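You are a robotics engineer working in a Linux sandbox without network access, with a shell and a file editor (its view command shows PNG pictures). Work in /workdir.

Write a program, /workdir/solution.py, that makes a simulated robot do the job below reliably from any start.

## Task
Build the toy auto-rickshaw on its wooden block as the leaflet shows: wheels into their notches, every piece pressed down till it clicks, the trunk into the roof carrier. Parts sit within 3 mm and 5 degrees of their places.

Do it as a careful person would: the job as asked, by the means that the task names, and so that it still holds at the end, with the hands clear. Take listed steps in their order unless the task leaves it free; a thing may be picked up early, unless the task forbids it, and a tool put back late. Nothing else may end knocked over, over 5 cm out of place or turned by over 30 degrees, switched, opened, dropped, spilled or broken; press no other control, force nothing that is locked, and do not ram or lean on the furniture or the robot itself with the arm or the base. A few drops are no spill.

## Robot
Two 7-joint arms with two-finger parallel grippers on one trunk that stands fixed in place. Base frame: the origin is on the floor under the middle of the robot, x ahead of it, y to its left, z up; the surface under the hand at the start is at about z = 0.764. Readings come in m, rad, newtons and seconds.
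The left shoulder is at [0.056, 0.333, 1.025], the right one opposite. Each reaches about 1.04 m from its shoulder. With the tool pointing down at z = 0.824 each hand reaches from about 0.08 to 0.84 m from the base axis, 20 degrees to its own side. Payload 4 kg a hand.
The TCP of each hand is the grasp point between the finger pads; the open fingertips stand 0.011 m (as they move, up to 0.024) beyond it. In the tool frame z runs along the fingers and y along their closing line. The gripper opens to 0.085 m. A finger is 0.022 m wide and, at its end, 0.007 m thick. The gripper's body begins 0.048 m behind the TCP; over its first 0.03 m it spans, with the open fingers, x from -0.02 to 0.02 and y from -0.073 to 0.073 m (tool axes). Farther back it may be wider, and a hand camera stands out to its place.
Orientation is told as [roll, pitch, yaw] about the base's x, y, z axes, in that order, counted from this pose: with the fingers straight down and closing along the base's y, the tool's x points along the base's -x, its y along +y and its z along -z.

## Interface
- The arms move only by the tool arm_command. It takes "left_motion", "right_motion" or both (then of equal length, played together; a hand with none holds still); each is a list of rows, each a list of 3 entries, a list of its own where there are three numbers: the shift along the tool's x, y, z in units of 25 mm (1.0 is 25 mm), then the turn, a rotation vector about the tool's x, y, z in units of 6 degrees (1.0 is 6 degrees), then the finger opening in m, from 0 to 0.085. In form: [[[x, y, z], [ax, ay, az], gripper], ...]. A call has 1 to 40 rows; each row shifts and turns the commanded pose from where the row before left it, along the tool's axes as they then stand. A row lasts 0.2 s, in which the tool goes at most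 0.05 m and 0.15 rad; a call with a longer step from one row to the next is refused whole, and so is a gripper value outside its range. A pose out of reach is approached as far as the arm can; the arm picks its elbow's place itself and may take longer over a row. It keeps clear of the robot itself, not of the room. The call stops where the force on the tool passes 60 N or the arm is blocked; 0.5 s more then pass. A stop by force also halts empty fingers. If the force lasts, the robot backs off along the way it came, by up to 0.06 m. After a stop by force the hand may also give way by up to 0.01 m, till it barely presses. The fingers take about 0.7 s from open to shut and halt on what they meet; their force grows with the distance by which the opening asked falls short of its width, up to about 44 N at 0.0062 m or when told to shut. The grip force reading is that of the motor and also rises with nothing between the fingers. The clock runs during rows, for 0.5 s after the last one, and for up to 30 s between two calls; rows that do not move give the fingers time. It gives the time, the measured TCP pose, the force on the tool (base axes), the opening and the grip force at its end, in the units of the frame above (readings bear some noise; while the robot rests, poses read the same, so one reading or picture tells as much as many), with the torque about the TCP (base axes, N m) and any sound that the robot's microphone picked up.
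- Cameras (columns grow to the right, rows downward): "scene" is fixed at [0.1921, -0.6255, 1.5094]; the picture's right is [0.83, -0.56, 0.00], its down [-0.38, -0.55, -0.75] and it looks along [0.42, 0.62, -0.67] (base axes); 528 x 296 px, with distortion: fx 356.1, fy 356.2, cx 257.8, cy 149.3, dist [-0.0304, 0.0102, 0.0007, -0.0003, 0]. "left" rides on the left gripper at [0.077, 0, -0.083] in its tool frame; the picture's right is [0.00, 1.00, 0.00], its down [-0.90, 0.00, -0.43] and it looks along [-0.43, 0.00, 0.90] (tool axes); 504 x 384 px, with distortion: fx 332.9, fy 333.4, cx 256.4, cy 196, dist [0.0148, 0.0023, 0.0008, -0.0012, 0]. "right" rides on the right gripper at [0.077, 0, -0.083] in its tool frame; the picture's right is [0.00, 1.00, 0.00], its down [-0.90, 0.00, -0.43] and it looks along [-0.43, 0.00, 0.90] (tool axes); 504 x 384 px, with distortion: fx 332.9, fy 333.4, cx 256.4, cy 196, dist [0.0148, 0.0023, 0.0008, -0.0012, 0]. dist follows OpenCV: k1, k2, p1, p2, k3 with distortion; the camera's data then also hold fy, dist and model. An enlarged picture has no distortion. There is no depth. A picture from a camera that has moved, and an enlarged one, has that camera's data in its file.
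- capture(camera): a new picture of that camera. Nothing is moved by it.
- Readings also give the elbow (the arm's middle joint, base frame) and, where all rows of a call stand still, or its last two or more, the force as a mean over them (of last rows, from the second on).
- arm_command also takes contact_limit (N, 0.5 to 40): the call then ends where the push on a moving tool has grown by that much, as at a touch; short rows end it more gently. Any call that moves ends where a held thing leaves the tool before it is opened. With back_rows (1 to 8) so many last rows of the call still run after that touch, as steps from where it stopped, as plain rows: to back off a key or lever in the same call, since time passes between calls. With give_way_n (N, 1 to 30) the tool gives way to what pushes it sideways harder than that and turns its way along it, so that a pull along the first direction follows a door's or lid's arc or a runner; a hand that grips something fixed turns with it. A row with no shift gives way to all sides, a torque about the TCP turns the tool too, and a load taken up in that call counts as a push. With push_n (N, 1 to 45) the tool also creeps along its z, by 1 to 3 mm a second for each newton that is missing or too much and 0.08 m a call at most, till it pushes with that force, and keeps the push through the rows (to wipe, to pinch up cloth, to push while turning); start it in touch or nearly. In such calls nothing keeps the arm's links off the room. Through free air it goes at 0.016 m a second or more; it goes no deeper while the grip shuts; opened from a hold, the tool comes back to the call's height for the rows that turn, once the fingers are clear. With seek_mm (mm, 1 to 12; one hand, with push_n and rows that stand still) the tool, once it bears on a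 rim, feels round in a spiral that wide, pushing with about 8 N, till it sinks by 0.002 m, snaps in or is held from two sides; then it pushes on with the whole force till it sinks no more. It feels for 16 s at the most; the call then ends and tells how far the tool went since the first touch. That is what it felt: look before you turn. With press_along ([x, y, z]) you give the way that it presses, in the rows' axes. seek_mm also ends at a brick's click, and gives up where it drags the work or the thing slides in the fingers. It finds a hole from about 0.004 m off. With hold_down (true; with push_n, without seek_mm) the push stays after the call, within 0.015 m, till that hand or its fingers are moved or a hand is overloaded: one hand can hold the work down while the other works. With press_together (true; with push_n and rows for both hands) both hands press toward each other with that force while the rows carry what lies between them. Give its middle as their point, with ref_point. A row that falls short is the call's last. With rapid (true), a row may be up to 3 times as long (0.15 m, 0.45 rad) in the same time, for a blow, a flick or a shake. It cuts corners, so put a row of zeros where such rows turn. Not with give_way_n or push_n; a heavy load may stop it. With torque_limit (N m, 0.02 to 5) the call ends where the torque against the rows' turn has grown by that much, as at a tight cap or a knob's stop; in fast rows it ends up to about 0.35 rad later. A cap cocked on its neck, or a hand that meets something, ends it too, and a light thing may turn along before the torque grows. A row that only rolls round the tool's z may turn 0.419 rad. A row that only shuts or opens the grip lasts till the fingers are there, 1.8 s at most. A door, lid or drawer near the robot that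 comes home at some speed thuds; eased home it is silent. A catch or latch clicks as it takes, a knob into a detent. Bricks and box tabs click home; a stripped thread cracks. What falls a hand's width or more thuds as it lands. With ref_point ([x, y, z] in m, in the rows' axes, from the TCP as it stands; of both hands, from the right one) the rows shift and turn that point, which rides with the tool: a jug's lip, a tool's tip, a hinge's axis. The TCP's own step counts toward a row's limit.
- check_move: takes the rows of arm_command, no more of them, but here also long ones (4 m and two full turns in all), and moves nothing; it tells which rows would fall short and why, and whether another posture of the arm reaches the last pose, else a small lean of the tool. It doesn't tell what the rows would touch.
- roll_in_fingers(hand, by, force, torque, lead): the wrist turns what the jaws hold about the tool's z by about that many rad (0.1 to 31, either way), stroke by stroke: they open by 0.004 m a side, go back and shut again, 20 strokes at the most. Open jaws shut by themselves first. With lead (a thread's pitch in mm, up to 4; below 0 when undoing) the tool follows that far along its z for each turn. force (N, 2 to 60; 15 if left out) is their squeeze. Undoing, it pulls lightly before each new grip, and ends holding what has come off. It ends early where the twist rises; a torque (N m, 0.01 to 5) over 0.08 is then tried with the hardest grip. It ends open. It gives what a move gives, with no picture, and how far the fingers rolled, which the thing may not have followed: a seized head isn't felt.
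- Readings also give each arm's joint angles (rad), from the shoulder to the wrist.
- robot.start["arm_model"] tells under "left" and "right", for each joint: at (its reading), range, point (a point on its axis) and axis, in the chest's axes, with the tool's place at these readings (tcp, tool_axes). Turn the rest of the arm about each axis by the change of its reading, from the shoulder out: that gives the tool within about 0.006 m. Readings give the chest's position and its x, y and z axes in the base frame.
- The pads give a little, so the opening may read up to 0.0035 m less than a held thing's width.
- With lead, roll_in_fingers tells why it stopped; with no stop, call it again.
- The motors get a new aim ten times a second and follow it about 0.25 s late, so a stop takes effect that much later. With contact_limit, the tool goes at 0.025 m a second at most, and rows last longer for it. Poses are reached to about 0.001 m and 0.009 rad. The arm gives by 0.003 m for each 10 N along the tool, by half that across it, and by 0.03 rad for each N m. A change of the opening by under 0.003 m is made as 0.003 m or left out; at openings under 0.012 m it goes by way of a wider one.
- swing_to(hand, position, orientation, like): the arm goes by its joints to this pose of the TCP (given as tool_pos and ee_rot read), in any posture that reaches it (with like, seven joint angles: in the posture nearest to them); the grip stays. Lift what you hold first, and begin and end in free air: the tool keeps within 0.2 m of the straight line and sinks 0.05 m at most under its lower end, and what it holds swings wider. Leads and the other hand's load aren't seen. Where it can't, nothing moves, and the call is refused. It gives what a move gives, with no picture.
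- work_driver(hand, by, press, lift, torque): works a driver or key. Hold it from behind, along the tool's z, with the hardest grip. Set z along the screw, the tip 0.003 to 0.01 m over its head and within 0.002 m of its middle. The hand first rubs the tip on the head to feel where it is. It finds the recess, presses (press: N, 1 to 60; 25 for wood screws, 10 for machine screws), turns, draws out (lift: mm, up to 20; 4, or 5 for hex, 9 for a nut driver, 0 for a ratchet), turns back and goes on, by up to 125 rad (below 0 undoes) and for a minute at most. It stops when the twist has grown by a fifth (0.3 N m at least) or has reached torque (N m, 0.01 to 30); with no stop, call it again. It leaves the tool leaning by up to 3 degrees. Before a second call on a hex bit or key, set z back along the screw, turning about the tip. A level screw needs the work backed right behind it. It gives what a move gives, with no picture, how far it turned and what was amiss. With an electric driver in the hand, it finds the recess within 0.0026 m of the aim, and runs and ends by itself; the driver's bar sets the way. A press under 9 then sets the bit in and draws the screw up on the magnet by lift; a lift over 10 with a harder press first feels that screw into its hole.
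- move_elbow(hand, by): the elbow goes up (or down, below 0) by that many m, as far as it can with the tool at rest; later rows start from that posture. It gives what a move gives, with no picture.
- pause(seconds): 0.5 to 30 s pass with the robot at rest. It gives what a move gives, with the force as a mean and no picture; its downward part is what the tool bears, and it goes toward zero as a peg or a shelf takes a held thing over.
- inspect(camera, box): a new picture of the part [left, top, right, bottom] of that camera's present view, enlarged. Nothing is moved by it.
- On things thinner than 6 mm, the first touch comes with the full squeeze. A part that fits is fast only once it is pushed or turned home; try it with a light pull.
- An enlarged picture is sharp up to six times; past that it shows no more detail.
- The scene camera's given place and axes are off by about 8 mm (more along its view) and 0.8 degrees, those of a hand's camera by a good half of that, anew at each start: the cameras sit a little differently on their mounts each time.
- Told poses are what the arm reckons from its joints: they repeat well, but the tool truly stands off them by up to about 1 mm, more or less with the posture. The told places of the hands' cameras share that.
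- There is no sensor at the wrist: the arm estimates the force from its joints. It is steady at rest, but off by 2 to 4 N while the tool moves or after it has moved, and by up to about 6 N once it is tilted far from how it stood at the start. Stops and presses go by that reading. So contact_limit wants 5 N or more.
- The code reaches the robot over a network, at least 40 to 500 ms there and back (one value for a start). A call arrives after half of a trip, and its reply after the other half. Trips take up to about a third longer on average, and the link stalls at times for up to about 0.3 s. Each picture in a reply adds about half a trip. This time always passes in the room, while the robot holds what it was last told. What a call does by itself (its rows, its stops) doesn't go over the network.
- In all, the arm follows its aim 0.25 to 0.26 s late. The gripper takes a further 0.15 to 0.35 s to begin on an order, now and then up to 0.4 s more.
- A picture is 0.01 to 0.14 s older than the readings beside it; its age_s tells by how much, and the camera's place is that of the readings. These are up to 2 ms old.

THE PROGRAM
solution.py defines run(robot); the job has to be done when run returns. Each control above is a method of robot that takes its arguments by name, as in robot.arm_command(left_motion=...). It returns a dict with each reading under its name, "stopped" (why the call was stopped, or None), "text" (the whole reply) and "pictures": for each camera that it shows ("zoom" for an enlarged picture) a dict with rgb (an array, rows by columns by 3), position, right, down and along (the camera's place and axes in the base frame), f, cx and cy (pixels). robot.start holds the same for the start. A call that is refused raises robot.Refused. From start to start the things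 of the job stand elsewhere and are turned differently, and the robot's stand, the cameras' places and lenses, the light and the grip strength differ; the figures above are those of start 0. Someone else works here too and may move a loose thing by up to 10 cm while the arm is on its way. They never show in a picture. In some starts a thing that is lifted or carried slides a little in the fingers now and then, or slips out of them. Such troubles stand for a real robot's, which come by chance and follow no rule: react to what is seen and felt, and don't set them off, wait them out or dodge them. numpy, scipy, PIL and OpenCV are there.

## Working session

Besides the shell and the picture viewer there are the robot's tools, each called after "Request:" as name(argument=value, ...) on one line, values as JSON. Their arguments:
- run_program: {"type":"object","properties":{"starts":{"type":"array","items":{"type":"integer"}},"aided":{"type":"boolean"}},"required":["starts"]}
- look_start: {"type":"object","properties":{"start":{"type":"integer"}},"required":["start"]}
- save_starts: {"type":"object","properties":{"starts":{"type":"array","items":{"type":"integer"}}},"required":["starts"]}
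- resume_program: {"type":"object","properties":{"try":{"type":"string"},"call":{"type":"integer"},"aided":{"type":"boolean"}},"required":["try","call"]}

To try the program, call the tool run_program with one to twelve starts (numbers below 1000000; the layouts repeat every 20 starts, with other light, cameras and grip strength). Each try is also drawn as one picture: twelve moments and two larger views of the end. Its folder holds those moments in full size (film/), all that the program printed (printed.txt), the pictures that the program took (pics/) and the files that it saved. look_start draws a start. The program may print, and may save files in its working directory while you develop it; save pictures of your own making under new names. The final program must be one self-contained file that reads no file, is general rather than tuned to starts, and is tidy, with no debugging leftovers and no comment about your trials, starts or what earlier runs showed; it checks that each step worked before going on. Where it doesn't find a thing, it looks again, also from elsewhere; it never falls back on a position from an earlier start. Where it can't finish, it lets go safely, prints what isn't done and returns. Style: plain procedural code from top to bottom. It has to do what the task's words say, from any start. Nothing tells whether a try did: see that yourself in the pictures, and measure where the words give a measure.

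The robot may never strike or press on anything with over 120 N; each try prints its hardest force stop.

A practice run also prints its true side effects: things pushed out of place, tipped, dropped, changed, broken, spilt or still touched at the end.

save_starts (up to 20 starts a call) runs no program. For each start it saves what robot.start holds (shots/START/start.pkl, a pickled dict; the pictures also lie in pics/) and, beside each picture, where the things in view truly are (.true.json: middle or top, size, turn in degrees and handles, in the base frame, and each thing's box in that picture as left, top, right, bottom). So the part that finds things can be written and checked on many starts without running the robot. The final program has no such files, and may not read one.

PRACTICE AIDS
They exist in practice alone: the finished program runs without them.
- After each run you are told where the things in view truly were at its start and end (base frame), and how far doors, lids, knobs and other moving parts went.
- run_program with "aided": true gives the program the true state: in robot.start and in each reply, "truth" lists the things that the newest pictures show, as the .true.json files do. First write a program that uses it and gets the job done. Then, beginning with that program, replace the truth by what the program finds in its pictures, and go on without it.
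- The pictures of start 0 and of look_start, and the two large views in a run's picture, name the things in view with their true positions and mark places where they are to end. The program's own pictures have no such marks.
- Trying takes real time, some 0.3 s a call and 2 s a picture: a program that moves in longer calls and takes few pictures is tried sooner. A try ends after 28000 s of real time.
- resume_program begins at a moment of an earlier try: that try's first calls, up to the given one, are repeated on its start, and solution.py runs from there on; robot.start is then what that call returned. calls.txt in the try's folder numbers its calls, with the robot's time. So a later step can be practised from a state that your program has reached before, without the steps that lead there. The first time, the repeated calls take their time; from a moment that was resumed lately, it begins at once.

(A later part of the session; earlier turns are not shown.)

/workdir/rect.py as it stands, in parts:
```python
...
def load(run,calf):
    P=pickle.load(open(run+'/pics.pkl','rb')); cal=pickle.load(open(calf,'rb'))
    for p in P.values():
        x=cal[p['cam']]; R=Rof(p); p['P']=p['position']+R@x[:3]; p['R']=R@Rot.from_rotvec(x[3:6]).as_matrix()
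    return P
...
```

```bash
cd /workdir && cat show.py rect.py && cat tab.txt | cut -c1-200 | head -120 && ls runs runs/009_start13 && ls pics
```

```text
import pickle,cv2,numpy as np,sys
def upright(p):
    im=p['rgb'][::-1,::-1,::-1]; return (255*(im/255.)**0.65).astype('u1')
def grid(ims,n=3):
    ims=[cv2.resize(i,(504,384)) if i.shape[:2]!=(384,504) else i for i in ims]
    while len(ims)%n: ims.append(np.zeros_like(ims[0]))
    return np.vstack([np.hstack(ims[i:i+n]) for i in range(0,len(ims),n)])
if __name__=='__main__':
    P=pickle.load(open(sys.argv[1]+'/pics.pkl','rb')); ims=[]
    for a in sys.argv[2:]:
        n,_,idx=a.partition(':'); ks=[k for k in P if k.startswith(n+'_')]
        if idx: ks=[ks[int(i)] for i in idx if int(i)<len(ks)]
        for k in ks:
            im=np.ascontiguousarray(upright(P[k])); cv2.putText(im,k,(4,14),0,0.45,(0,255,255),1); ims.append(im)
    cv2.imwrite('pics/m.png',grid(ims))
import pickle,cv2,numpy as np
from base0 import *
from calib0 import Kof,Rof
def load(run,calf):
    P=pickle.load(open(run+'/pics.pkl','rb')); cal=pickle.load(open(calf,'rb'))
    for p in P.values():
        x=cal[p['cam']]; R=Rof(p); p['P']=p['position']+R@x[:3]; p['R']=R@Rot.from_rotvec(x[3:6]).as_matrix()
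    return P
def rect(p,o,a,b,ra,rb,s=5,grid=10):
    # plane through o, picture right = a, picture up = b, ranges in mm
    A,B=np.meshgrid(np.arange(ra[0],ra[1],1/s),np.arange(rb[1],rb[0],-1/s))
    X=np.array(o)+(A[...,None]*np.array(a)+B[...,None]*np.array(b))/1000
    q=(X-p['P'])@p['R']; u=p['cx']+p['f']*q[...,0]/q[...,2]; v=p['cy']+p['f']*q[...,1]/q[...,2]
    im=cv2.remap(p['rgb'],u.astype('f4'),v.astype('f4'),cv2.INTER_CUBIC)[...,::-1]; im=(255*(im/255.)**0.6).astype('u1').copy(); o2=im.copy()
    for t in range(-(-ra[0]//grid)*grid,ra[1],grid): x=int((t-ra[0])*s); cv2.line(o2,(x,0),(x,9999),(255,0,0),1); 
    for t in range(-(-rb[0]//grid)*grid,rb[1],grid): y=int((rb[1]-t)*s); cv2.line(o2,(0,y),(9999,y),(255,0,0),1)
    im=cv2.addWeighted(im,.75,o2,.25,0)
    for t in range(-(-ra[0]//grid)*grid,ra[1],grid): cv2.putText(im,str(t),(int((t-ra[0])*s)-8,10),0,0.35,(0,0,255),1)
    for t in range(-(-rb[0]//grid)*grid,rb[1],grid): cv2.putText(im,str(t),(0,int((rb[1]-t)*s)+4),0,0.35,(0,0,255),1)
    return im
def stack(rows):
    R=[]
    for r in rows:
        h=max(i.shape[0] for i in r); R.append(np.hstack([np.pad(i,((0,h-i.shape[0]),(0,4),(0,0))) for i in r]))
    w=max(i.shape[1] for i in R); return np.vstack([np.pad(i,((0,4),(0,w-i.shape[1]),(0,0))) for i in R])
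X,Y,Z=(0,-1,0),(1,0,0),(0,0,1)
if __name__=='__main__':
    P=load('runs/007_start13','cal13.pkl')
    cv2.imwrite('pics/m.png',stack([[rect(P['frame_Rframe_20_-150'],(0.59,0.058,0.805),X,Y,(-130,130),(-48,48))],
      [rect(P['floor_Lfloor_20_270'],(0.54,0.33,0.790),X,Y,(-95,95),(-60,60)),rect(P['mud_Lmud_20_150'],(0.735,0.22,0.816),X,Y,(-45,45),(-25,25))],
      [rect(P['mud_Lmud_-25_20'],(0.717,0.22,0.773),X,Z,(-45,45),(-5,50)),rect(P['pseat_Llamp_-25_20'],(0.621,0.432,0.773),X,Z,(-30,30),(-5,70)),rect(P['shell_Rcarrier_-25_-340'],(0.66,-0.309,0.773),X,Z,(-40,40),(15,100))]]))
rear axle
   0 [0.685, 0.071, 0.797] [0.05, 0.106, 0.05] -90.0 3 [0.771, 0.823] 
   1 [0.848, -0.079, 0.789] [0.05, 0.106, 0.05] -2.0 124 [0.754, 0.823] 
   2 [0.735, 0.121, 0.797] [0.05, 0.106, 0.05] -90.0 3 [0.771, 0.823] 
   3 [0.635, -0.029, 0.797] [0.05, 0.106, 0.05] -90.0 3 [0.771, 0.823] 
   4 [0.685, -0.079, 0.797] [0.05, 0.106, 0.05] -90.0 3 [0.771, 0.823] 
   5 [0.635, 0.121, 0.797] [0.05, 0.106, 0.05] -90.0 3 [0.771, 0.823] 
   6 [0.685, -0.029, 0.797] [0.05, 0.106, 0.05] -90.0 3 [0.771, 0.823] 
   7 [0.685, 0.021, 0.797] [0.05, 0.106, 0.05] -90.0 3 [0.771, 0.823] 
   8 [0.749, 0.135, 0.797] [0.05, 0.106, 0.05] 179.0 7 [0.769, 0.825] 
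   9 [0.685, -0.029, 0.797] [0.05, 0.106, 0.05] -90.0 3 [0.771, 0.823] 
   10 [0.685, -0.029, 0.797] [0.05, 0.106, 0.05] -90.0 3 [0.771, 0.823] 
   11 [0.716, 0.092, 0.793] [0.05, 0.106, 0.05] -84.0 12 [0.759, 0.827] 
   12 [0.635, 0.071, 0.797] [0.05, 0.106, 0.05] -90.0 3 [0.771, 0.823] 
   13 [0.735, 0.121, 0.797] [0.05, 0.106, 0.05] -90.0 3 [0.771, 0.823] 
   14 [0.735, 0.071, 0.797] [0.05, 0.106, 0.05] -90.0 3 [0.771, 0.823] 
   15 [0.685, -0.029, 0.797] [0.05, 0.106, 0.05] -90.0 3 [0.771, 0.823] 
   16 [0.735, -0.079, 0.797] [0.05, 0.106, 0.05] -90.0 3 [0.771, 0.823] 
   17 [0.735, -0.029, 0.797] [0.05, 0.106, 0.05] -90.0 3 [0.771, 0.823] 
   18 [0.685, 0.121, 0.797] [0.05, 0.106, 0.05] -90.0 3 [0.771, 0.823] 
   19 [0.685, 0.121, 0.797] [0.05, 0.106, 0.05] -90.0 3 [0.771, 0.823] 
front wheel
   0 [0.624, -0.064, 0.797] [0.05, 0.034, 0.05] -4.0 0 [0.772, 0.822] 
   1 [0.49, -0.168, 0.797] [0.05, 0.034, 0.05] 132.0 11 [0.767, 0.826] 
   2 [0.698, 0.184, 0.797] [0.05, 0.034, 0.05] -22.0 0 [0.772, 0.822] 
   3 [0.399, -0.099, 0.797] [0.05, 0.034, 0.05] 174.0 0 [0.772, 0.822] 
   4 [0.624, -0.164, 0.797] [0.05, 0.034, 0.05] 157.0 0 [0.772, 0.822] 
   5 [0.587, 0.011, 0.797] [0.05, 0.034, 0.05] 44.0 0 [0.772, 0.822] 
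   6 [0.63, -0.114, 0.797] [0.05, 0.034, 0.05] 44.0 0 [0.772, 0.822] 
   7 [0.62, -0.049, 0.797] [0.05, 0.034, 0.05] -131.0 0 [0.772, 0.822] 
   8 [0.783, -0.027, 0.781] [0.05, 0.034, 0.05] 44.0 65 [0.751, 0.81] 
   9 [0.638, -0.119, 0.797] [0.05, 0.034, 0.05] -12.0 0 [0.772, 0.822] 
   10 [0.734, -0.132, 0.797] [0.05, 0.034, 0.05] 177.0 0 [0.772, 0.822] 
   11 [0.626, -0.055, 0.797] [0.05, 0.034, 0.05] 134.0 11 [0.767, 0.826] 
   12 [0.691, -0.028, 0.797] [0.05, 0.034, 0.05] 4.0 34 [0.762, 0.831] 
   13 [0.679, 0.034, 0.797] [0.05, 0.034, 0.05] -75.0 0 [0.772, 0.822] 
   14 [0.485, -0.047, 0.797] [0.05, 0.034, 0.05] -176.0 0 [0.772, 0.822] 
   15 [0.637, -0.118, 0.797] [0.05, 0.034, 0.05] 8.0 0 [0.772, 0.822] 
   16 [0.502, -0.203, 0.797] [0.05, 0.034, 0.05] -128.0 0 [0.772, 0.822] 
   17 [0.489, -0.113, 0.797] [0.05, 0.034, 0.05] 20.0 0 [0.772, 0.822] 
   18 [0.463, 0.019, 0.797] [0.05, 0.034, 0.05] 58.0 0 [0.772, 0.822] 
   19 [0.738, 0.01, 0.797] [0.05, 0.034, 0.05] -38.0 0 [0.772, 0.822] 
toy trunk
   0 [0.585, -0.37, 0.793] [0.054, 0.038, 0.026] -90.0 0 [0.78, 0.806] 
   1 [0.573, -0.517, 0.786] [0.054, 0.038, 0.026] -142.0 19 [0.764, 0.809] 
   2 [0.635, -0.32, 0.793] [0.054, 0.038, 0.026] -90.0 0 [0.78, 0.806] 
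   3 [0.496, -0.525, 0.785] [0.054, 0.038, 0.026] 78.0 18 [0.764, 0.806] 
   4 [0.585, -0.52, 0.793] [0.054, 0.038, 0.026] -90.0 0 [0.78, 0.806] 
   5 [0.535, -0.32, 0.793] [0.054, 0.038, 0.026] -90.0 0 [0.78, 0.806] 
   6 [0.568, -0.521, 0.782] [0.054, 0.038, 0.026] -180.0 17 [0.764, 0.8] 
   7 [0.585, -0.42, 0.793] [0.054, 0.038, 0.026] -90.0 0 [0.78, 0.806] 
   8 [0.59, -0.225, 0.793] [0.054, 0.038, 0.026] 93.0 0 [0.78, 0.806] 
   10 [0.585, -0.47, 0.793] [0.054, 0.038, 0.026] -90.0 0 [0.78, 0.806] 
   11 [0.585, -0.328, 0.793] [0.054, 0.038, 0.026] 78.0 0 [0.78, 0.806] 
   12 [0.535, -0.37, 0.793] [0.054, 0.038, 0.026] -90.0 0 [0.78, 0.806] 
   13 [0.604, -0.375, 0.782] [0.054, 0.038, 0.026] -173.0 14 [0.764, 0.8] 
   14 [0.635, -0.37, 0.793] [0.054, 0.038, 0.026] -90.0 0 [0.78, 0.806] 
   15 [0.581, -0.32, 0.793] [0.054, 0.038, 0.026] 89.0 0 [0.78, 0.806] 
   16 [0.635, -0.52, 0.793] [0.054, 0.038, 0.026] -90.0 0 [0.78, 0.806] 
   17 [0.562, -0.516, 0.784] [0.054, 0.038, 0.026] 2.0 28 [0.764, 0.805] 
   18 [0.585, -0.32, 0.793] [0.054, 0.038, 0.026] -90.0 0 [0.78, 0.806] 
   19 [0.585, -0.32, 0.793] [0.054, 0.038, 0.026] -90.0 0 [0.78, 0.806] 
toy floor
   0 [0.49, 0.28, 0.798] [0.18, 0.11, 0.051] -90.0 0 [0.773, 0.824] 
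   1 [0.54, 0.18, 0.798] [0.18, 0.11, 0.051] -90.0 0 [0.773, 0.824] 
   2 [0.54, 0.33, 0.798] [0.18, 0.11, 0.051] -90.0 0 [0.773, 0.824] 
   3 [0.44, 0.18, 0.798] [0.18, 0.11, 0.051] -90.0 0 [0.773, 0.824] 
   4 [0.49, 0.13, 0.798] [0.18, 0.11, 0.051] -90.0 0 [0.773, 0.824] 
   5 [0.44, 0.33, 0.798] [0.18, 0.11, 0.051] -90.0 0 [0.773, 0.824] 
   6 [0.49, 0.18, 0.798] [0.18, 0.11, 0.051] -90.0 0 [0.773, 0.824] 
   7 [0.49, 0.23, 0.798] [0.18, 0.11, 0.051] -90.0 0 [0.773, 0.824] 
   8 [0.49, 0.33, 0.798] [0.18, 0.11, 0.051] -90.0 0 [0.773, 0.824] 
   9 [0.49, 0.18, 0.798] [0.18, 0.11, 0.051] -90.0 0 [0.773, 0.824] 
   10 [0.49, 0.18, 0.798] [0.18, 0.11, 0.051] -90.0 0 [0.773, 0.824] 
   11 [0.49, 0.23, 0.798] [0.18, 0.11, 0.051] -90.0 0 [0.773, 0.824] 
   12 [0.44, 0.28, 0.798] [0.18, 0.11, 0.051] -90.0 0 [0.773, 0.824] 
   13 [0.54, 0.33, 0.798] [0.18, 0.11, 0.051] -90.0 0 [0.773, 0.824] 
   14 [0.54, 0.28, 0.798] [0.18, 0.11, 0.051] -90.0 0 [0.773, 0.824] 
   15 [0.49, 0.18, 0.798] [0.18, 0.11, 0.051] -90.0 0 [0.773, 0.824] 
   16 [0.54, 0.13, 0.798] [0.18, 0.11, 0.051] -90.0 0 [0.773, 0.824] 
   17 [0.54, 0.18, 0.798] [0.18, 0.11, 0.051] -90.0 0 [0.773, 0.824] 
   18 [0.49, 0.33, 0.798] [0.18, 0.11, 0.051] -90.0 0 [0.773, 0.824] 
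   19 [0.49, 0.33, 0.798] [0.18, 0.11, 0.051] -90.0 0 [0.773, 0.824] 
front mudguard
   0 [0.402, 0.128, 0.783] [0.078, 0.036, 0.043] 154.0 20 [0.749, 0.817] 
   1 [0.71, 0.054, 0.794] [0.078, 0.036, 0.043] 104.0 1 [0.772, 0.817] 
   2 [0.436, 0.014, 0.782] [0.078, 0.036, 0.043] -83.0 90 [0.764, 0.8] 
   3 [0.595, 0.053, 0.794] [0.078, 0.036, 0.043] 57.0 1 [0.772, 0.817] 
   4 [0.708, 0.001, 0.794] [0.078, 0.036, 0.043] 99.0 1 [0.772, 0.817] 
   5 [0.635, 0.22, 0.794] [0.078, 0.036, 0.043] -90.0 0 [0.773, 0.816] 
   6 [0.671, 0.049, 0.793] [0.078, 0.036, 0.043] 165.0 18 [0.763, 0.822] 
   7 [0.676, 0.094, 0.793] [0.078, 0.036, 0.043] 34.0 18 [0.763, 0.822] 
   8 [0.662, 0.187, 0.792] [0.078, 0.036, 0.043] 130.0 16 [0.763, 0.822] 
   9 [0.731, 0.082, 0.794] [0.078, 0.036, 0.043] 114.0 0 [0.773, 0.816] 
   10 [0.668, 0.07, 0.794] [0.078, 0.036, 0.043] 130.0 0 [0.773, 0.816] 
   11 [0.414, -0.059, 0.786] [0.078, 0.036, 0.043] -38.0 1 [0.764, 0.809] 
   12 [0.677, 0.142, 0.791] [0.078, 0.036, 0.043] -170.0 15 [0.765, 0.816] 
   13 [0.735, 0.22, 0.794] [0.078, 0.036, 0.043] -90.0 0 [0.773, 0.816] 
   14 [0.735, 0.17, 0.794] [0.078, 0.036, 0.043] -90.0 0 [0.773, 0.816] 
   15 [0.434, 0.008, 0.789] [0.078, 0.036, 0.043] 136.0 10 [0.76, 0.817] 
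   16 [0.711, 0.006, 0.794] [0.078, 0.036, 0.043] 89.0 2 [0.772, 0.817] 
   17 [0.735, 0.07, 0.794] [0.078, 0.036, 0.043] -90.0 0 [0.773, 0.816] 
   18 [0.741, 0.193, 0.791] [0.078, 0.036, 0.043] -167.0 14 [0.762, 0.82] 
   19 [0.685, 0.22, 0.794] [0.078, 0.036, 0.043] -90.0 0 [0.773, 0.816] 
toy headlamp
   0 [0.605, 0.189, 0.789] [0.023, 0.022, 0.032] -90.0 0 [0.773, 0.805] 
   1 [0.655, 0.089, 0.789] [0.023, 0.022, 0.032] -90.0 0 [0.773, 0.805] 
   2 [0.655, 0.239, 0.789] [0.023, 0.022, 0.032] -90.0 0 [0.773, 0.805] 
   3 [0.563, -0.188, 0.783] [0.023, 0.022, 0.032] -109.0 83 [0.766, 0.8] 
   4 [0.605, 0.039, 0.789] [0.023, 0.022, 0.032] -90.0 0 [0.773, 0.805] 
   5 [0.555, 0.239, 0.789] [0.023, 0.022, 0.032] -90.0 0 [0.773, 0.805] 
   6 [0.605, 0.089, 0.789] [0.023, 0.022, 0.032] -90.0 0 [0.773, 0.805] 
   7 [0.605, 0.139, 0.789] [0.023, 0.022, 0.032] -90.0 0 [0.773, 0.805] 
   8 [0.496, 0.498, 0.773] [0.023, 0.022, 0.032] -31.0 75 [0.758, 0.788] 
   9 [0.605, 0.089, 0.789] [0.023, 0.022, 0.032] -90.0 0 [0.773, 0.805] 
   10 [0.605, 0.089, 0.789] [0.023, 0.022, 0.032] -90.0 0 [0.773, 0.805] 
   11 [0.605, 0.139, 0.789] [0.023, 0.022, 0.032] -90.0 0 [0.773, 0.805] 
   12 [0.555, 0.189, 0.789] [0.023, 0.022, 0.032] -90.0 0 [0.773, 0.805] 
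   13 [0.655, 0.239, 0.789] [0.023, 0.022, 0.032] -90.0 0 [0.773, 0.805] 
   14 [0.655, 0.189, 0.789] [0.023, 0.022, 0.032] -90.0 0 [0.773, 0.805] 
runs:
002_start1
003_start0
004_start0
005_start13
006_start13
007_start13
008_start13
009_start13
010_start13
010_start33

runs/009_start13:
calls.txt
film
film.png
pics
pics.pkl
printed.txt
solution.py
leaf.png
leaf_a.png
leaf_b.png
leaf_c.png
leaf_d.png
leaf_s.png
m.png
m1.png
m2.png
m3.png
s0_left.png
s0_right.png
s0_scene.png
s1_left.png
s1_right.png
s1_scene.png
```

View /workdir/pics/leaf.png

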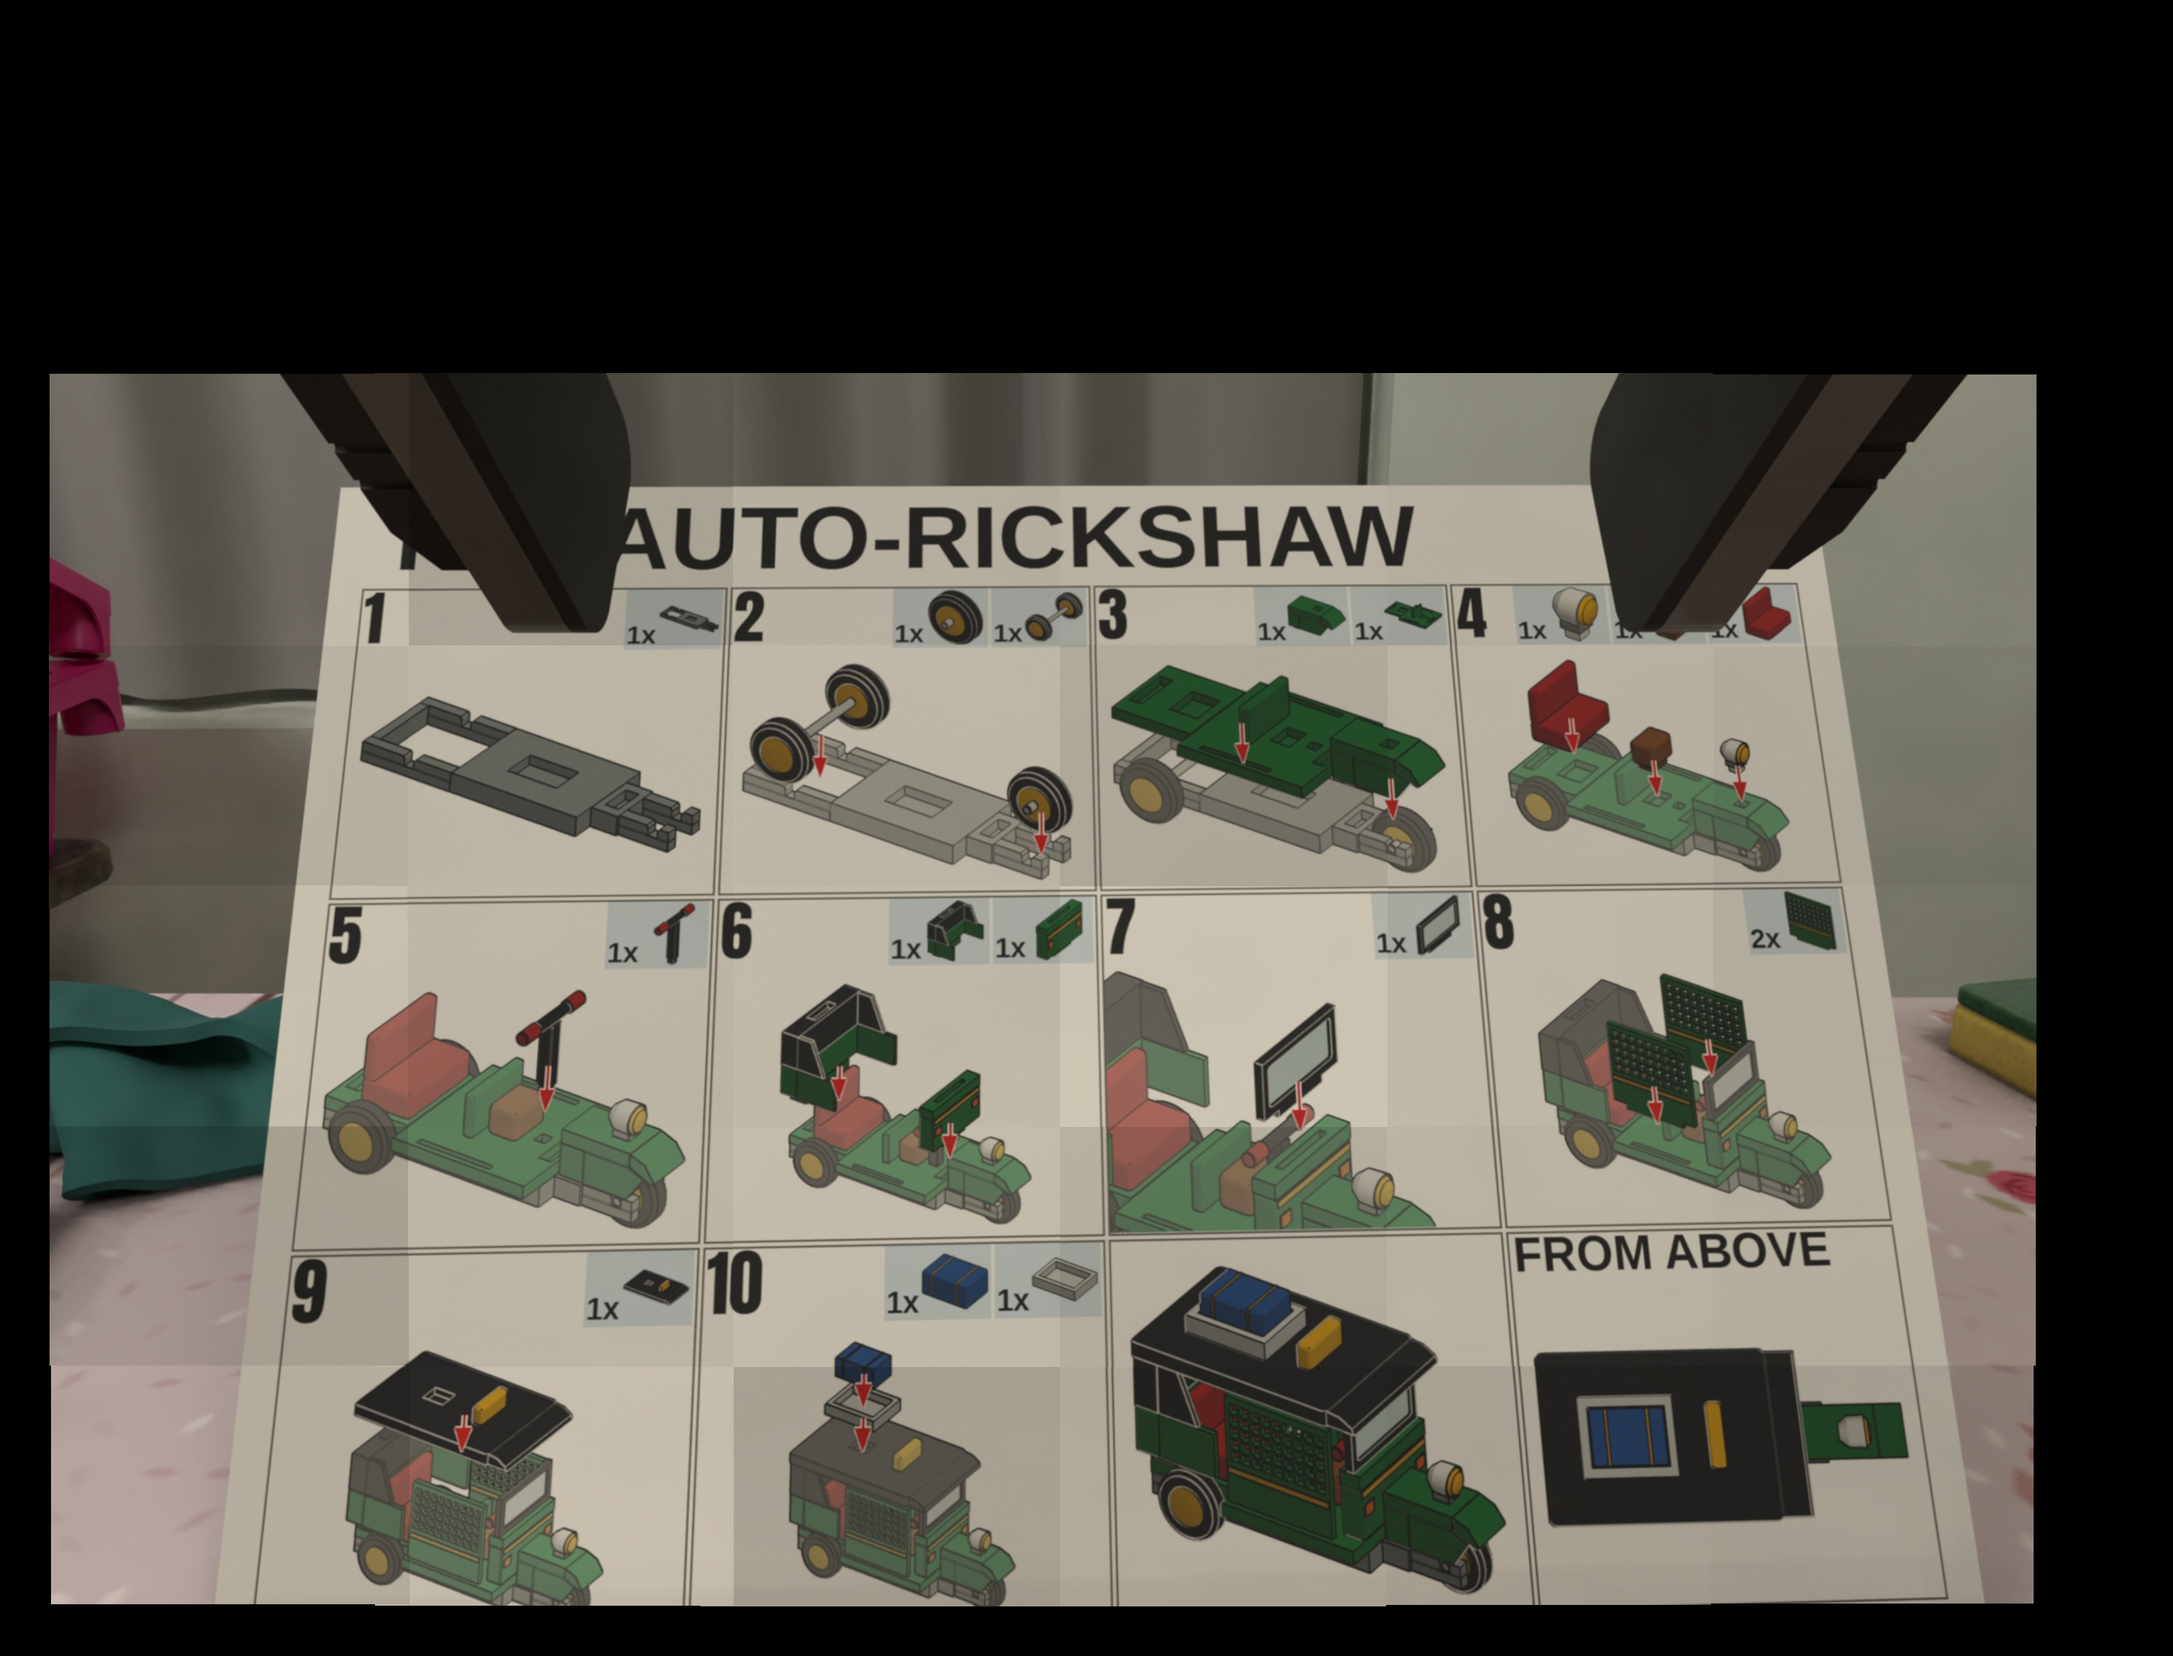

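View /workdir/start0/pics/000_scene.png

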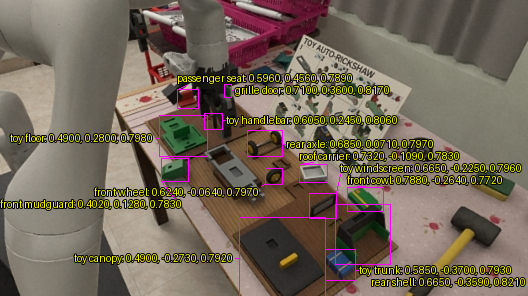

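```bash
cd /workdir && awk 'NR>120' tab.txt | cut -c1-200 | grep -v -e '-90.0 0 ' | head -150
```

```text
passenger seat
   0 [0.596, 0.456, 0.789] [0.042, 0.068, 0.063] 85.0 80 [0.763, 0.815] 
   4 [0.561, 0.312, 0.796] [0.042, 0.068, 0.063] 81.0 41 [0.759, 0.834] 
   5 [0.726, 0.455, 0.789] [0.042, 0.068, 0.063] 0.0 98 [0.764, 0.815] 
   11 [0.768, 0.394, 0.789] [0.042, 0.068, 0.063] 23.0 79 [0.763, 0.816] 
driver seat
   0 [0.761, 0.44, 0.78] [0.024, 0.034, 0.031] 49.0 90 [0.764, 0.796] 
   1 [0.578, 0.348, 0.78] [0.024, 0.034, 0.031] 90.0 87 [0.764, 0.796] 
   3 [0.724, 0.27, 0.776] [0.024, 0.034, 0.031] -7.0 90 [0.764, 0.788] 
   6 [0.653, 0.347, 0.78] [0.024, 0.034, 0.031] 90.0 83 [0.763, 0.797] 
   7 [0.765, 0.289, 0.78] [0.024, 0.034, 0.031] 0.0 85 [0.763, 0.798] 
   8 [0.766, 0.462, 0.778] [0.024, 0.034, 0.031] -11.0 98 [0.764, 0.792] 
   9 [0.769, 0.231, 0.778] [0.024, 0.034, 0.031] -9.0 68 [0.761, 0.795] 
   11 [0.604, 0.329, 0.788] [0.024, 0.034, 0.031] -1.0 0 [0.773, 0.804] 
   14 [0.656, 0.445, 0.78] [0.024, 0.034, 0.031] 88.0 90 [0.764, 0.797] 
   15 [0.521, 0.342, 0.781] [0.024, 0.034, 0.031] 72.0 92 [0.764, 0.798] 
   16 [0.748, 0.301, 0.778] [0.024, 0.034, 0.031] 70.0 68 [0.761, 0.795] 
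   19 [0.517, 0.5, 0.778] [0.024, 0.034, 0.031] 81.0 70 [0.762, 0.795] 
toy handlebar
front cowl
   0 [0.788, -0.264, 0.772] [0.017, 0.084, 0.056] 14.0 90 [0.764, 0.781] 
   3 [0.741, -0.391, 0.772] [0.017, 0.084, 0.056] 12.0 90 [0.764, 0.781] 
   5 [0.738, -0.251, 0.772] [0.017, 0.084, 0.056] -176.0 90 [0.764, 0.781] 
   6 [0.77, -0.431, 0.777] [0.017, 0.084, 0.056] 0.0 79 [0.763, 0.791] 
   10 [0.783, -0.391, 0.772] [0.017, 0.084, 0.056] -3.0 90 [0.764, 0.781] 
   11 [0.775, -0.342, 0.776] [0.017, 0.084, 0.056] 1.0 79 [0.763, 0.79] 
   12 [0.729, -0.287, 0.777] [0.017, 0.084, 0.056] 0.0 83 [0.763, 0.791] 
   15 [0.775, -0.361, 0.776] [0.017, 0.084, 0.056] 0.0 81 [0.763, 0.79] 
   19 [0.767, -0.216, 0.778] [0.017, 0.084, 0.056] 0.0 99 [0.764, 0.792] 
toy windscreen
rear shell
grille door
toy canopy
   6 [0.483, -0.386, 0.792] [0.189, 0.114, 0.039] -15.0 0 [0.773, 0.812] 
   16 [0.539, -0.354, 0.792] [0.189, 0.114, 0.039] -3.0 0 [0.773, 0.812] 
roof carrier
   0 [0.732, -0.109, 0.783] [0.068, 0.054, 0.021] 156.0 1 [0.771, 0.794] 
   2 [0.763, -0.062, 0.783] [0.068, 0.054, 0.021] 167.0 2 [0.771, 0.795] 
   3 [0.676, -0.241, 0.783] [0.068, 0.054, 0.021] -4.0 3 [0.77, 0.796] 
   4 [0.71, -0.245, 0.783] [0.068, 0.054, 0.021] 20.0 2 [0.771, 0.795] 
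   5 [0.682, -0.03, 0.782] [0.068, 0.054, 0.021] 117.0 0 [0.772, 0.793] 
   6 [0.621, -0.236, 0.783] [0.068, 0.054, 0.021] -91.0 0 [0.773, 0.794] 
   9 [0.734, -0.203, 0.782] [0.068, 0.054, 0.021] 5.0 0 [0.772, 0.793] 
   10 [0.631, -0.182, 0.783] [0.068, 0.054, 0.021] -63.0 2 [0.771, 0.795] 
   11 [0.731, -0.15, 0.782] [0.068, 0.054, 0.021] -103.0 0 [0.772, 0.793] 
   12 [0.687, -0.139, 0.783] [0.068, 0.054, 0.021] 50.0 2 [0.771, 0.795] 
   14 [0.777, -0.108, 0.783] [0.068, 0.054, 0.021] -35.0 1 [0.771, 0.794] 
   16 [0.789, -0.284, 0.783] [0.068, 0.054, 0.021] -165.0 2 [0.771, 0.794] 
   17 [0.766, -0.184, 0.783] [0.068, 0.054, 0.021] -60.0 2 [0.771, 0.794] 
   18 [0.761, -0.14, 0.778] [0.068, 0.054, 0.021] -90.0 24 [0.758, 0.799] 
toy frame
```

```bash
cd /workdir && python -c "
import pickle
for r in ('007','009'):
    P=pickle.load(open(f'runs/{r}_start13/pics.pkl','rb')); print(r,list(P))
"; cat runs/009_start13/solution.py | tail -60
```

```text
007 ['cap_Lfloor_-25_20', 'floor_Lfloor_-25_20', 'floorF_Lfloor_-25_20', 'floorR_Lfloor_-25_20', 'cap_Lfloor_-25_90', 'floor_Lfloor_-25_90', 'floorF_Lfloor_-25_90', 'floorR_Lfloor_-25_90', 'cap_Lfloor_20_150', 'floor_Lfloor_20_150', 'floorF_Lfloor_20_150', 'floorR_Lfloor_20_150', 'cap_Lfloor_-5_180', 'floor_Lfloor_-5_180', 'floorF_Lfloor_-5_180', 'floorR_Lfloor_-5_180', 'cap_Lfloor_-25_270', 'floor_Lfloor_-25_270', 'floorF_Lfloor_-25_270', 'floorR_Lfloor_-25_270', 'cap_Lfloor_20_270', 'floor_Lfloor_20_270', 'floorF_Lfloor_20_270', 'floorR_Lfloor_20_270', 'cap_Lfloor_-25_340', 'floor_Lfloor_-25_340', 'floorF_Lfloor_-25_340', 'floorR_Lfloor_-25_340', 'cap_Llamp_-25_340', 'lamp_Llamp_-25_340', 'bar_Llamp_-25_340', 'dseat_Llamp_-25_340', 'pseat_Llamp_-25_340', 'door_Llamp_-25_340', 'cap_Llamp_20_270', 'lamp_Llamp_20_270', 'bar_Llamp_20_270',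 'dseat_Llamp_20_270', 'pseat_Llamp_20_270', 'door_Llamp_20_270', 'cap_Llamp_-25_270', 'lamp_Llamp_-25_270', 'bar_Llamp_-25_270', 'dseat_Llamp_-25_270', 'pseat_Llamp_-25_270', 'door_Llamp_-25_270', 'cap_Llamp_20_150', 'lamp_Llamp_20_150', 'bar_Llamp_20_150', 'dseat_Llamp_20_150', 'pseat_Llamp_20_150', 'door_Llamp_20_150', 'cap_Llamp_-25_90', 'lamp_Llamp_-25_90', 'bar_Llamp_-25_90', 'dseat_Llamp_-25_90', 'pseat_Llamp_-25_90', 'door_Llamp_-25_90', 'cap_Llamp_-25_20', 'lamp_Llamp_-25_20', 'bar_Llamp_-25_20', 'dseat_Llamp_-25_20', 'pseat_Llamp_-25_20', 'door_Llamp_-25_20', 'cap_Lmud_-25_20', 'mud_Lmud_-25_20', 'axle_Lmud_-25_20', 'lamp_Lmud_-25_20', 'cap_Lmud_20_150', 'mud_Lmud_20_150', 'axle_Lmud_20_150', 'lamp_Lmud_20_150', 'cap_Lmud_-25_270', 'mud_Lmud_-25_270', 'axle_Lmud_-25_270', 'lamp_Lmud_-25_270', 'cap_Lmud_-25_340', 'mud_Lmud_-25_340', 'axle_Lmud_-25_340', 'lamp_Lmud_-25_340', 'cap_Rframe_-25_-20', 'frame_Rframe_-25_-20', 'frameF_Rframe_-25_-20', 'frameM_Rframe_-25_-20', 'frameR_Rframe_-25_-20', 'wheel_Rframe_-25_-20', 'cradle_Rframe_-25_-20', 'cap_Rframe_20_-150', 'frame_Rframe_20_-150', 'frameF_Rframe_20_-150', 'frameM_Rframe_20_-150', 'frameR_Rframe_20_-150', 'wheel_Rframe_20_-150', 'cradle_Rframe_20_-150', 'cap_Rframe_-25_-270', 'frame_Rframe_-25_-270', 'frameF_Rframe_-25_-270', 'frameM_Rframe_-25_-270', 'frameR_Rframe_-25_-270', 'wheel_Rframe_-25_-270', 'cradle_Rframe_-25_-270', 'cap_Rframe_-25_-340', 'frame_Rframe_-25_-340', 'frameF_Rframe_-25_-340', 'frameM_Rframe_-25_-340', 'frameR_Rframe_-25_-340', 'wheel_Rframe_-25_-340', 'cradle_Rframe_-25_-340', 'cap_Rcarrier_-25_-340', 'carrier_Rcarrier_-25_-340', 'screen_Rcarrier_-25_-340', 'cowl_Rcarrier_-25_-340', 'shell_Rcarrier_-25_-340', 'cap_Rcarrier_-25_-270', 'carrier_Rcarrier_-25_-270', 'screen_Rcarrier_-25_-270',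 'cowl_Rcarrier_-25_-270', 'shell_Rcarrier_-25_-270', 'cap_Rcarrier_20_-150', 'carrier_Rcarrier_20_-150', 'screen_Rcarrier_20_-150', 'cowl_Rcarrier_20_-150', 'shell_Rcarrier_20_-150', 'cap_Rcarrier_-25_-20', 'carrier_Rcarrier_-25_-20', 'screen_Rcarrier_-25_-20', 'cowl_Rcarrier_-25_-20', 'shell_Rcarrier_-25_-20', 'cap_Rcanopy_-25_-20', 'canopy_Rcanopy_-25_-20', 'trunk_Rcanopy_-25_-20', 'cap_Rcanopy_-25_-90', 'canopy_Rcanopy_-25_-90', 'trunk_Rcanopy_-25_-90', 'cap_Rcanopy_20_-150', 'canopy_Rcanopy_20_-150', 'trunk_Rcanopy_20_-150', 'cap_Rcanopy_-5_-180', 'canopy_Rcanopy_-5_-180', 'trunk_Rcanopy_-5_-180', 'cap_Rcanopy_-25_-270', 'canopy_Rcanopy_-25_-270', 'trunk_Rcanopy_-25_-270', 'cap_Rcanopy_20_-270', 'canopy_Rcanopy_20_-270', 'trunk_Rcanopy_20_-270', 'cap_Rcanopy_-25_-340', 'canopy_Rcanopy_-25_-340', 'trunk_Rcanopy_-25_-340']
009 ['grip_-90_0.085', 'grip_-90_0.04', 'grip_-90_0.008', 'grip_-180_0.085', 'grip_-180_0.04', 'grip_-180_0.008', 'ownfloor_0', 'ownfloor_1', 'floor_-90', 'floor_-140', 'floor_-190', 'ownfloor_2', 'ownlamp_0', 'ownlamp_1', 'lamp_-90', 'lamp_-140', 'lamp_-190', 'ownlamp_2', 'ownbar_0', 'ownbar_1', 'bar_-90', 'bar_-140', 'bar_-190', 'ownbar_2', 'owndseat_0', 'owndseat_1', 'dseat_-90', 'dseat_-140', 'dseat_-190', 'owndseat_2', 'ownpseat_0', 'ownpseat_1', 'pseat_-90', 'pseat_-140', 'pseat_-190', 'ownpseat_2']
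        c=s.robot.check_move(**{h+'_motion':s.rows(h,p,R,0.045,spin)[:40]})
        if 'short' in c['text'] or s.verbose: print('check',c)
        r=s.move(h,p,R,spin=spin,hold=hold)
        if s.verbose or np.abs(r[h+'_joint angles']-q).max()>0.6: print('   dq',np.round(r[h+'_joint angles']-q,2))
        return r
    def swing(s,h,p,R):
        q=ik(h,np.array(p),R)
        s.r=s.robot.swing_to(hand=h,position=[float(x) for x in p],orientation=[float(x) for x in Rot.from_matrix(R@R0).as_euler('xyz')],like=[float(x) for x in q])
        s.p[h],s.R[h]=np.array(p),R
    def keep(s,p,name):
        s.pics[name]=p; p['reading']={k:v for k,v in s.r.items() if k not in('pictures','text','arm_model')}; return p
    def zoom(s,cam,box,name):
        r=s.robot.inspect(camera=cam,box=[int(b) for b in box]); p=r['pictures']['zoom']; p['cam']=cam; p['box']=box; return s.keep(p,name)
    def zoom_at(s,h,X,rad,name):
        p,R=pose(s.r,h); q=(np.array(X)-p-R@CAMP)@(R@CAMR); c=s.robot.start['pictures'][h]
        u=c['cx']+c['f']*q[0]/q[2]; v=c['cy']+c['f']*q[1]/q[2]; hh=min(192,max(32,c['f']*rad/q[2])); hw=hh*504/384
        u=np.clip(u,hw,504-hw); v=np.clip(v,hh,384-hh)
        return s.zoom(h,[u-hw,v-hh,u+hw,v+hh],name)
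    def cap(s,cam,name):
        r=s.robot.capture(camera=cam); p=r['pictures'][cam]; p['cam']=cam; return s.keep(p,name)
    def save(s): pickle.dump(s.pics,open('pics.pkl','wb'))
def cam_pose(h,X,d,dist,row=150):
    d=np.array(d,float); d/=np.linalg.norm(d); v=np.array([0,(row-196)/333,1]); v=CAMR@(v/np.linalg.norm(v))
    A=Rot.from_rotvec(align(v,d)).as_matrix(); best=None
    for a in np.radians(np.arange(0,360,10)):
        R=Rot.from_rotvec(d*a).as_matrix()@A; p=np.array(X)-d*dist-R@CAMP; q=ik(h,p,R)
        if q is None: continue
        c=R[2,2]+0.2*np.abs(q[6])/3
        if best is None or c<best[0]: best=(c,p,R)
    return best[1:]
def run(robot):
    b=B(robot); b.verbose=True
    G={'left':[('floor',(0.54,0.308,0.826),180,0.03,.1),('lamp',(0.655,0.239,0.810),90,0.04,.03),('bar',(0.655,0.295,0.839),180,0.03,.05),('dseat',(0.655,0.35,0.809),90,0.05,.03),('pseat',(0.655,0.448,0.839),180,0.03,.055),('door',(0.72,0.41,0.864),90,0.022,.07),('mud',(0.735,0.235,0.818),90,0.055,.05)],
       'right':[('carrier',(0.715,-0.075,0.803),-90,0.07,.045),('screen',(0.715,-0.175,0.824),-180,0.022,.05),('shell',(0.715,-0.2855,0.871),-180,0.035,.08),('canopy',(0.54,-0.252,0.818),-180,0.03,.11)]}
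    for h,o,sg in [('left','right',1),('right','left',-1)]:
        S=np.array([0.45,0.0,1.02])
        b.travel(h,[0.40,0.45*sg,1.1],ori(0,0,120*sg))
        p,R=cam_pose(o,S-[0,0.03*sg,0],(0.15,0.5*sg,-0.85),0.30); b.travel(o,p,R)
        def showpose(a): return ori(-70*sg,0,0)@rz(np.radians(a*sg))
        if h=='left':
            for a in (-90,-180):
                b.travel(h,S,showpose(a))
                for g in (0.085,0.04,0.008):
                    b.move(h,g=g,hold=6); b.zoom_at(o,S+[0,0.045,0],0.1,f'grip_{a}_{g}')
            b.travel(h,[0.45,0.3*sg,1.02],ori(0,0,120*sg))
        for n,p,yaw,g,rad in G[h]:
            p=np.array(p); up=np.array([0,0,0.16])
            b.travel(h,p+up,ori(0,0,yaw)); b.move(h,p+[0,0,0.04],g=g,hold=3); b.move(h,p,step=0.01,hold=1); b.verbose=False
            r=b.move(h,g=0.0); print(n,'grip',r[h+'_gripper_width'],r[h+'_grip_force'],r[h+'_wrist_force'],extra(r))
            b.cap(h,f'own{n}_0')
            r=b.move(h,p+[0,0,0.015],step=0.005)
            b.move(h,p+up,hold=2); b.cap(h,f'own{n}_1')
            c=np.array(S)+showpose(0)[:,2]*0.035
            for a in (-90,-140,-190):
                if b.travel(h,S,showpose(a),hold=3): b.zoom_at(o,c,rad,f'{n}_{a}')
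            b.cap(h,f'own{n}_2')
            b.travel(h,p+up,ori(0,0,yaw)); b.move(h,p+[0,0,0.011],hold=1)
            r=b.move(h,p,step=0.003,contact_limit=8,strict=False); print('  back',np.round((pose(r,h)[0]-p)*1000,1),r[h+'_wrist_force'],extra(r),r['clock'])
            b.move(h,g=g); b.move(h,p+up)
    b.save()
```

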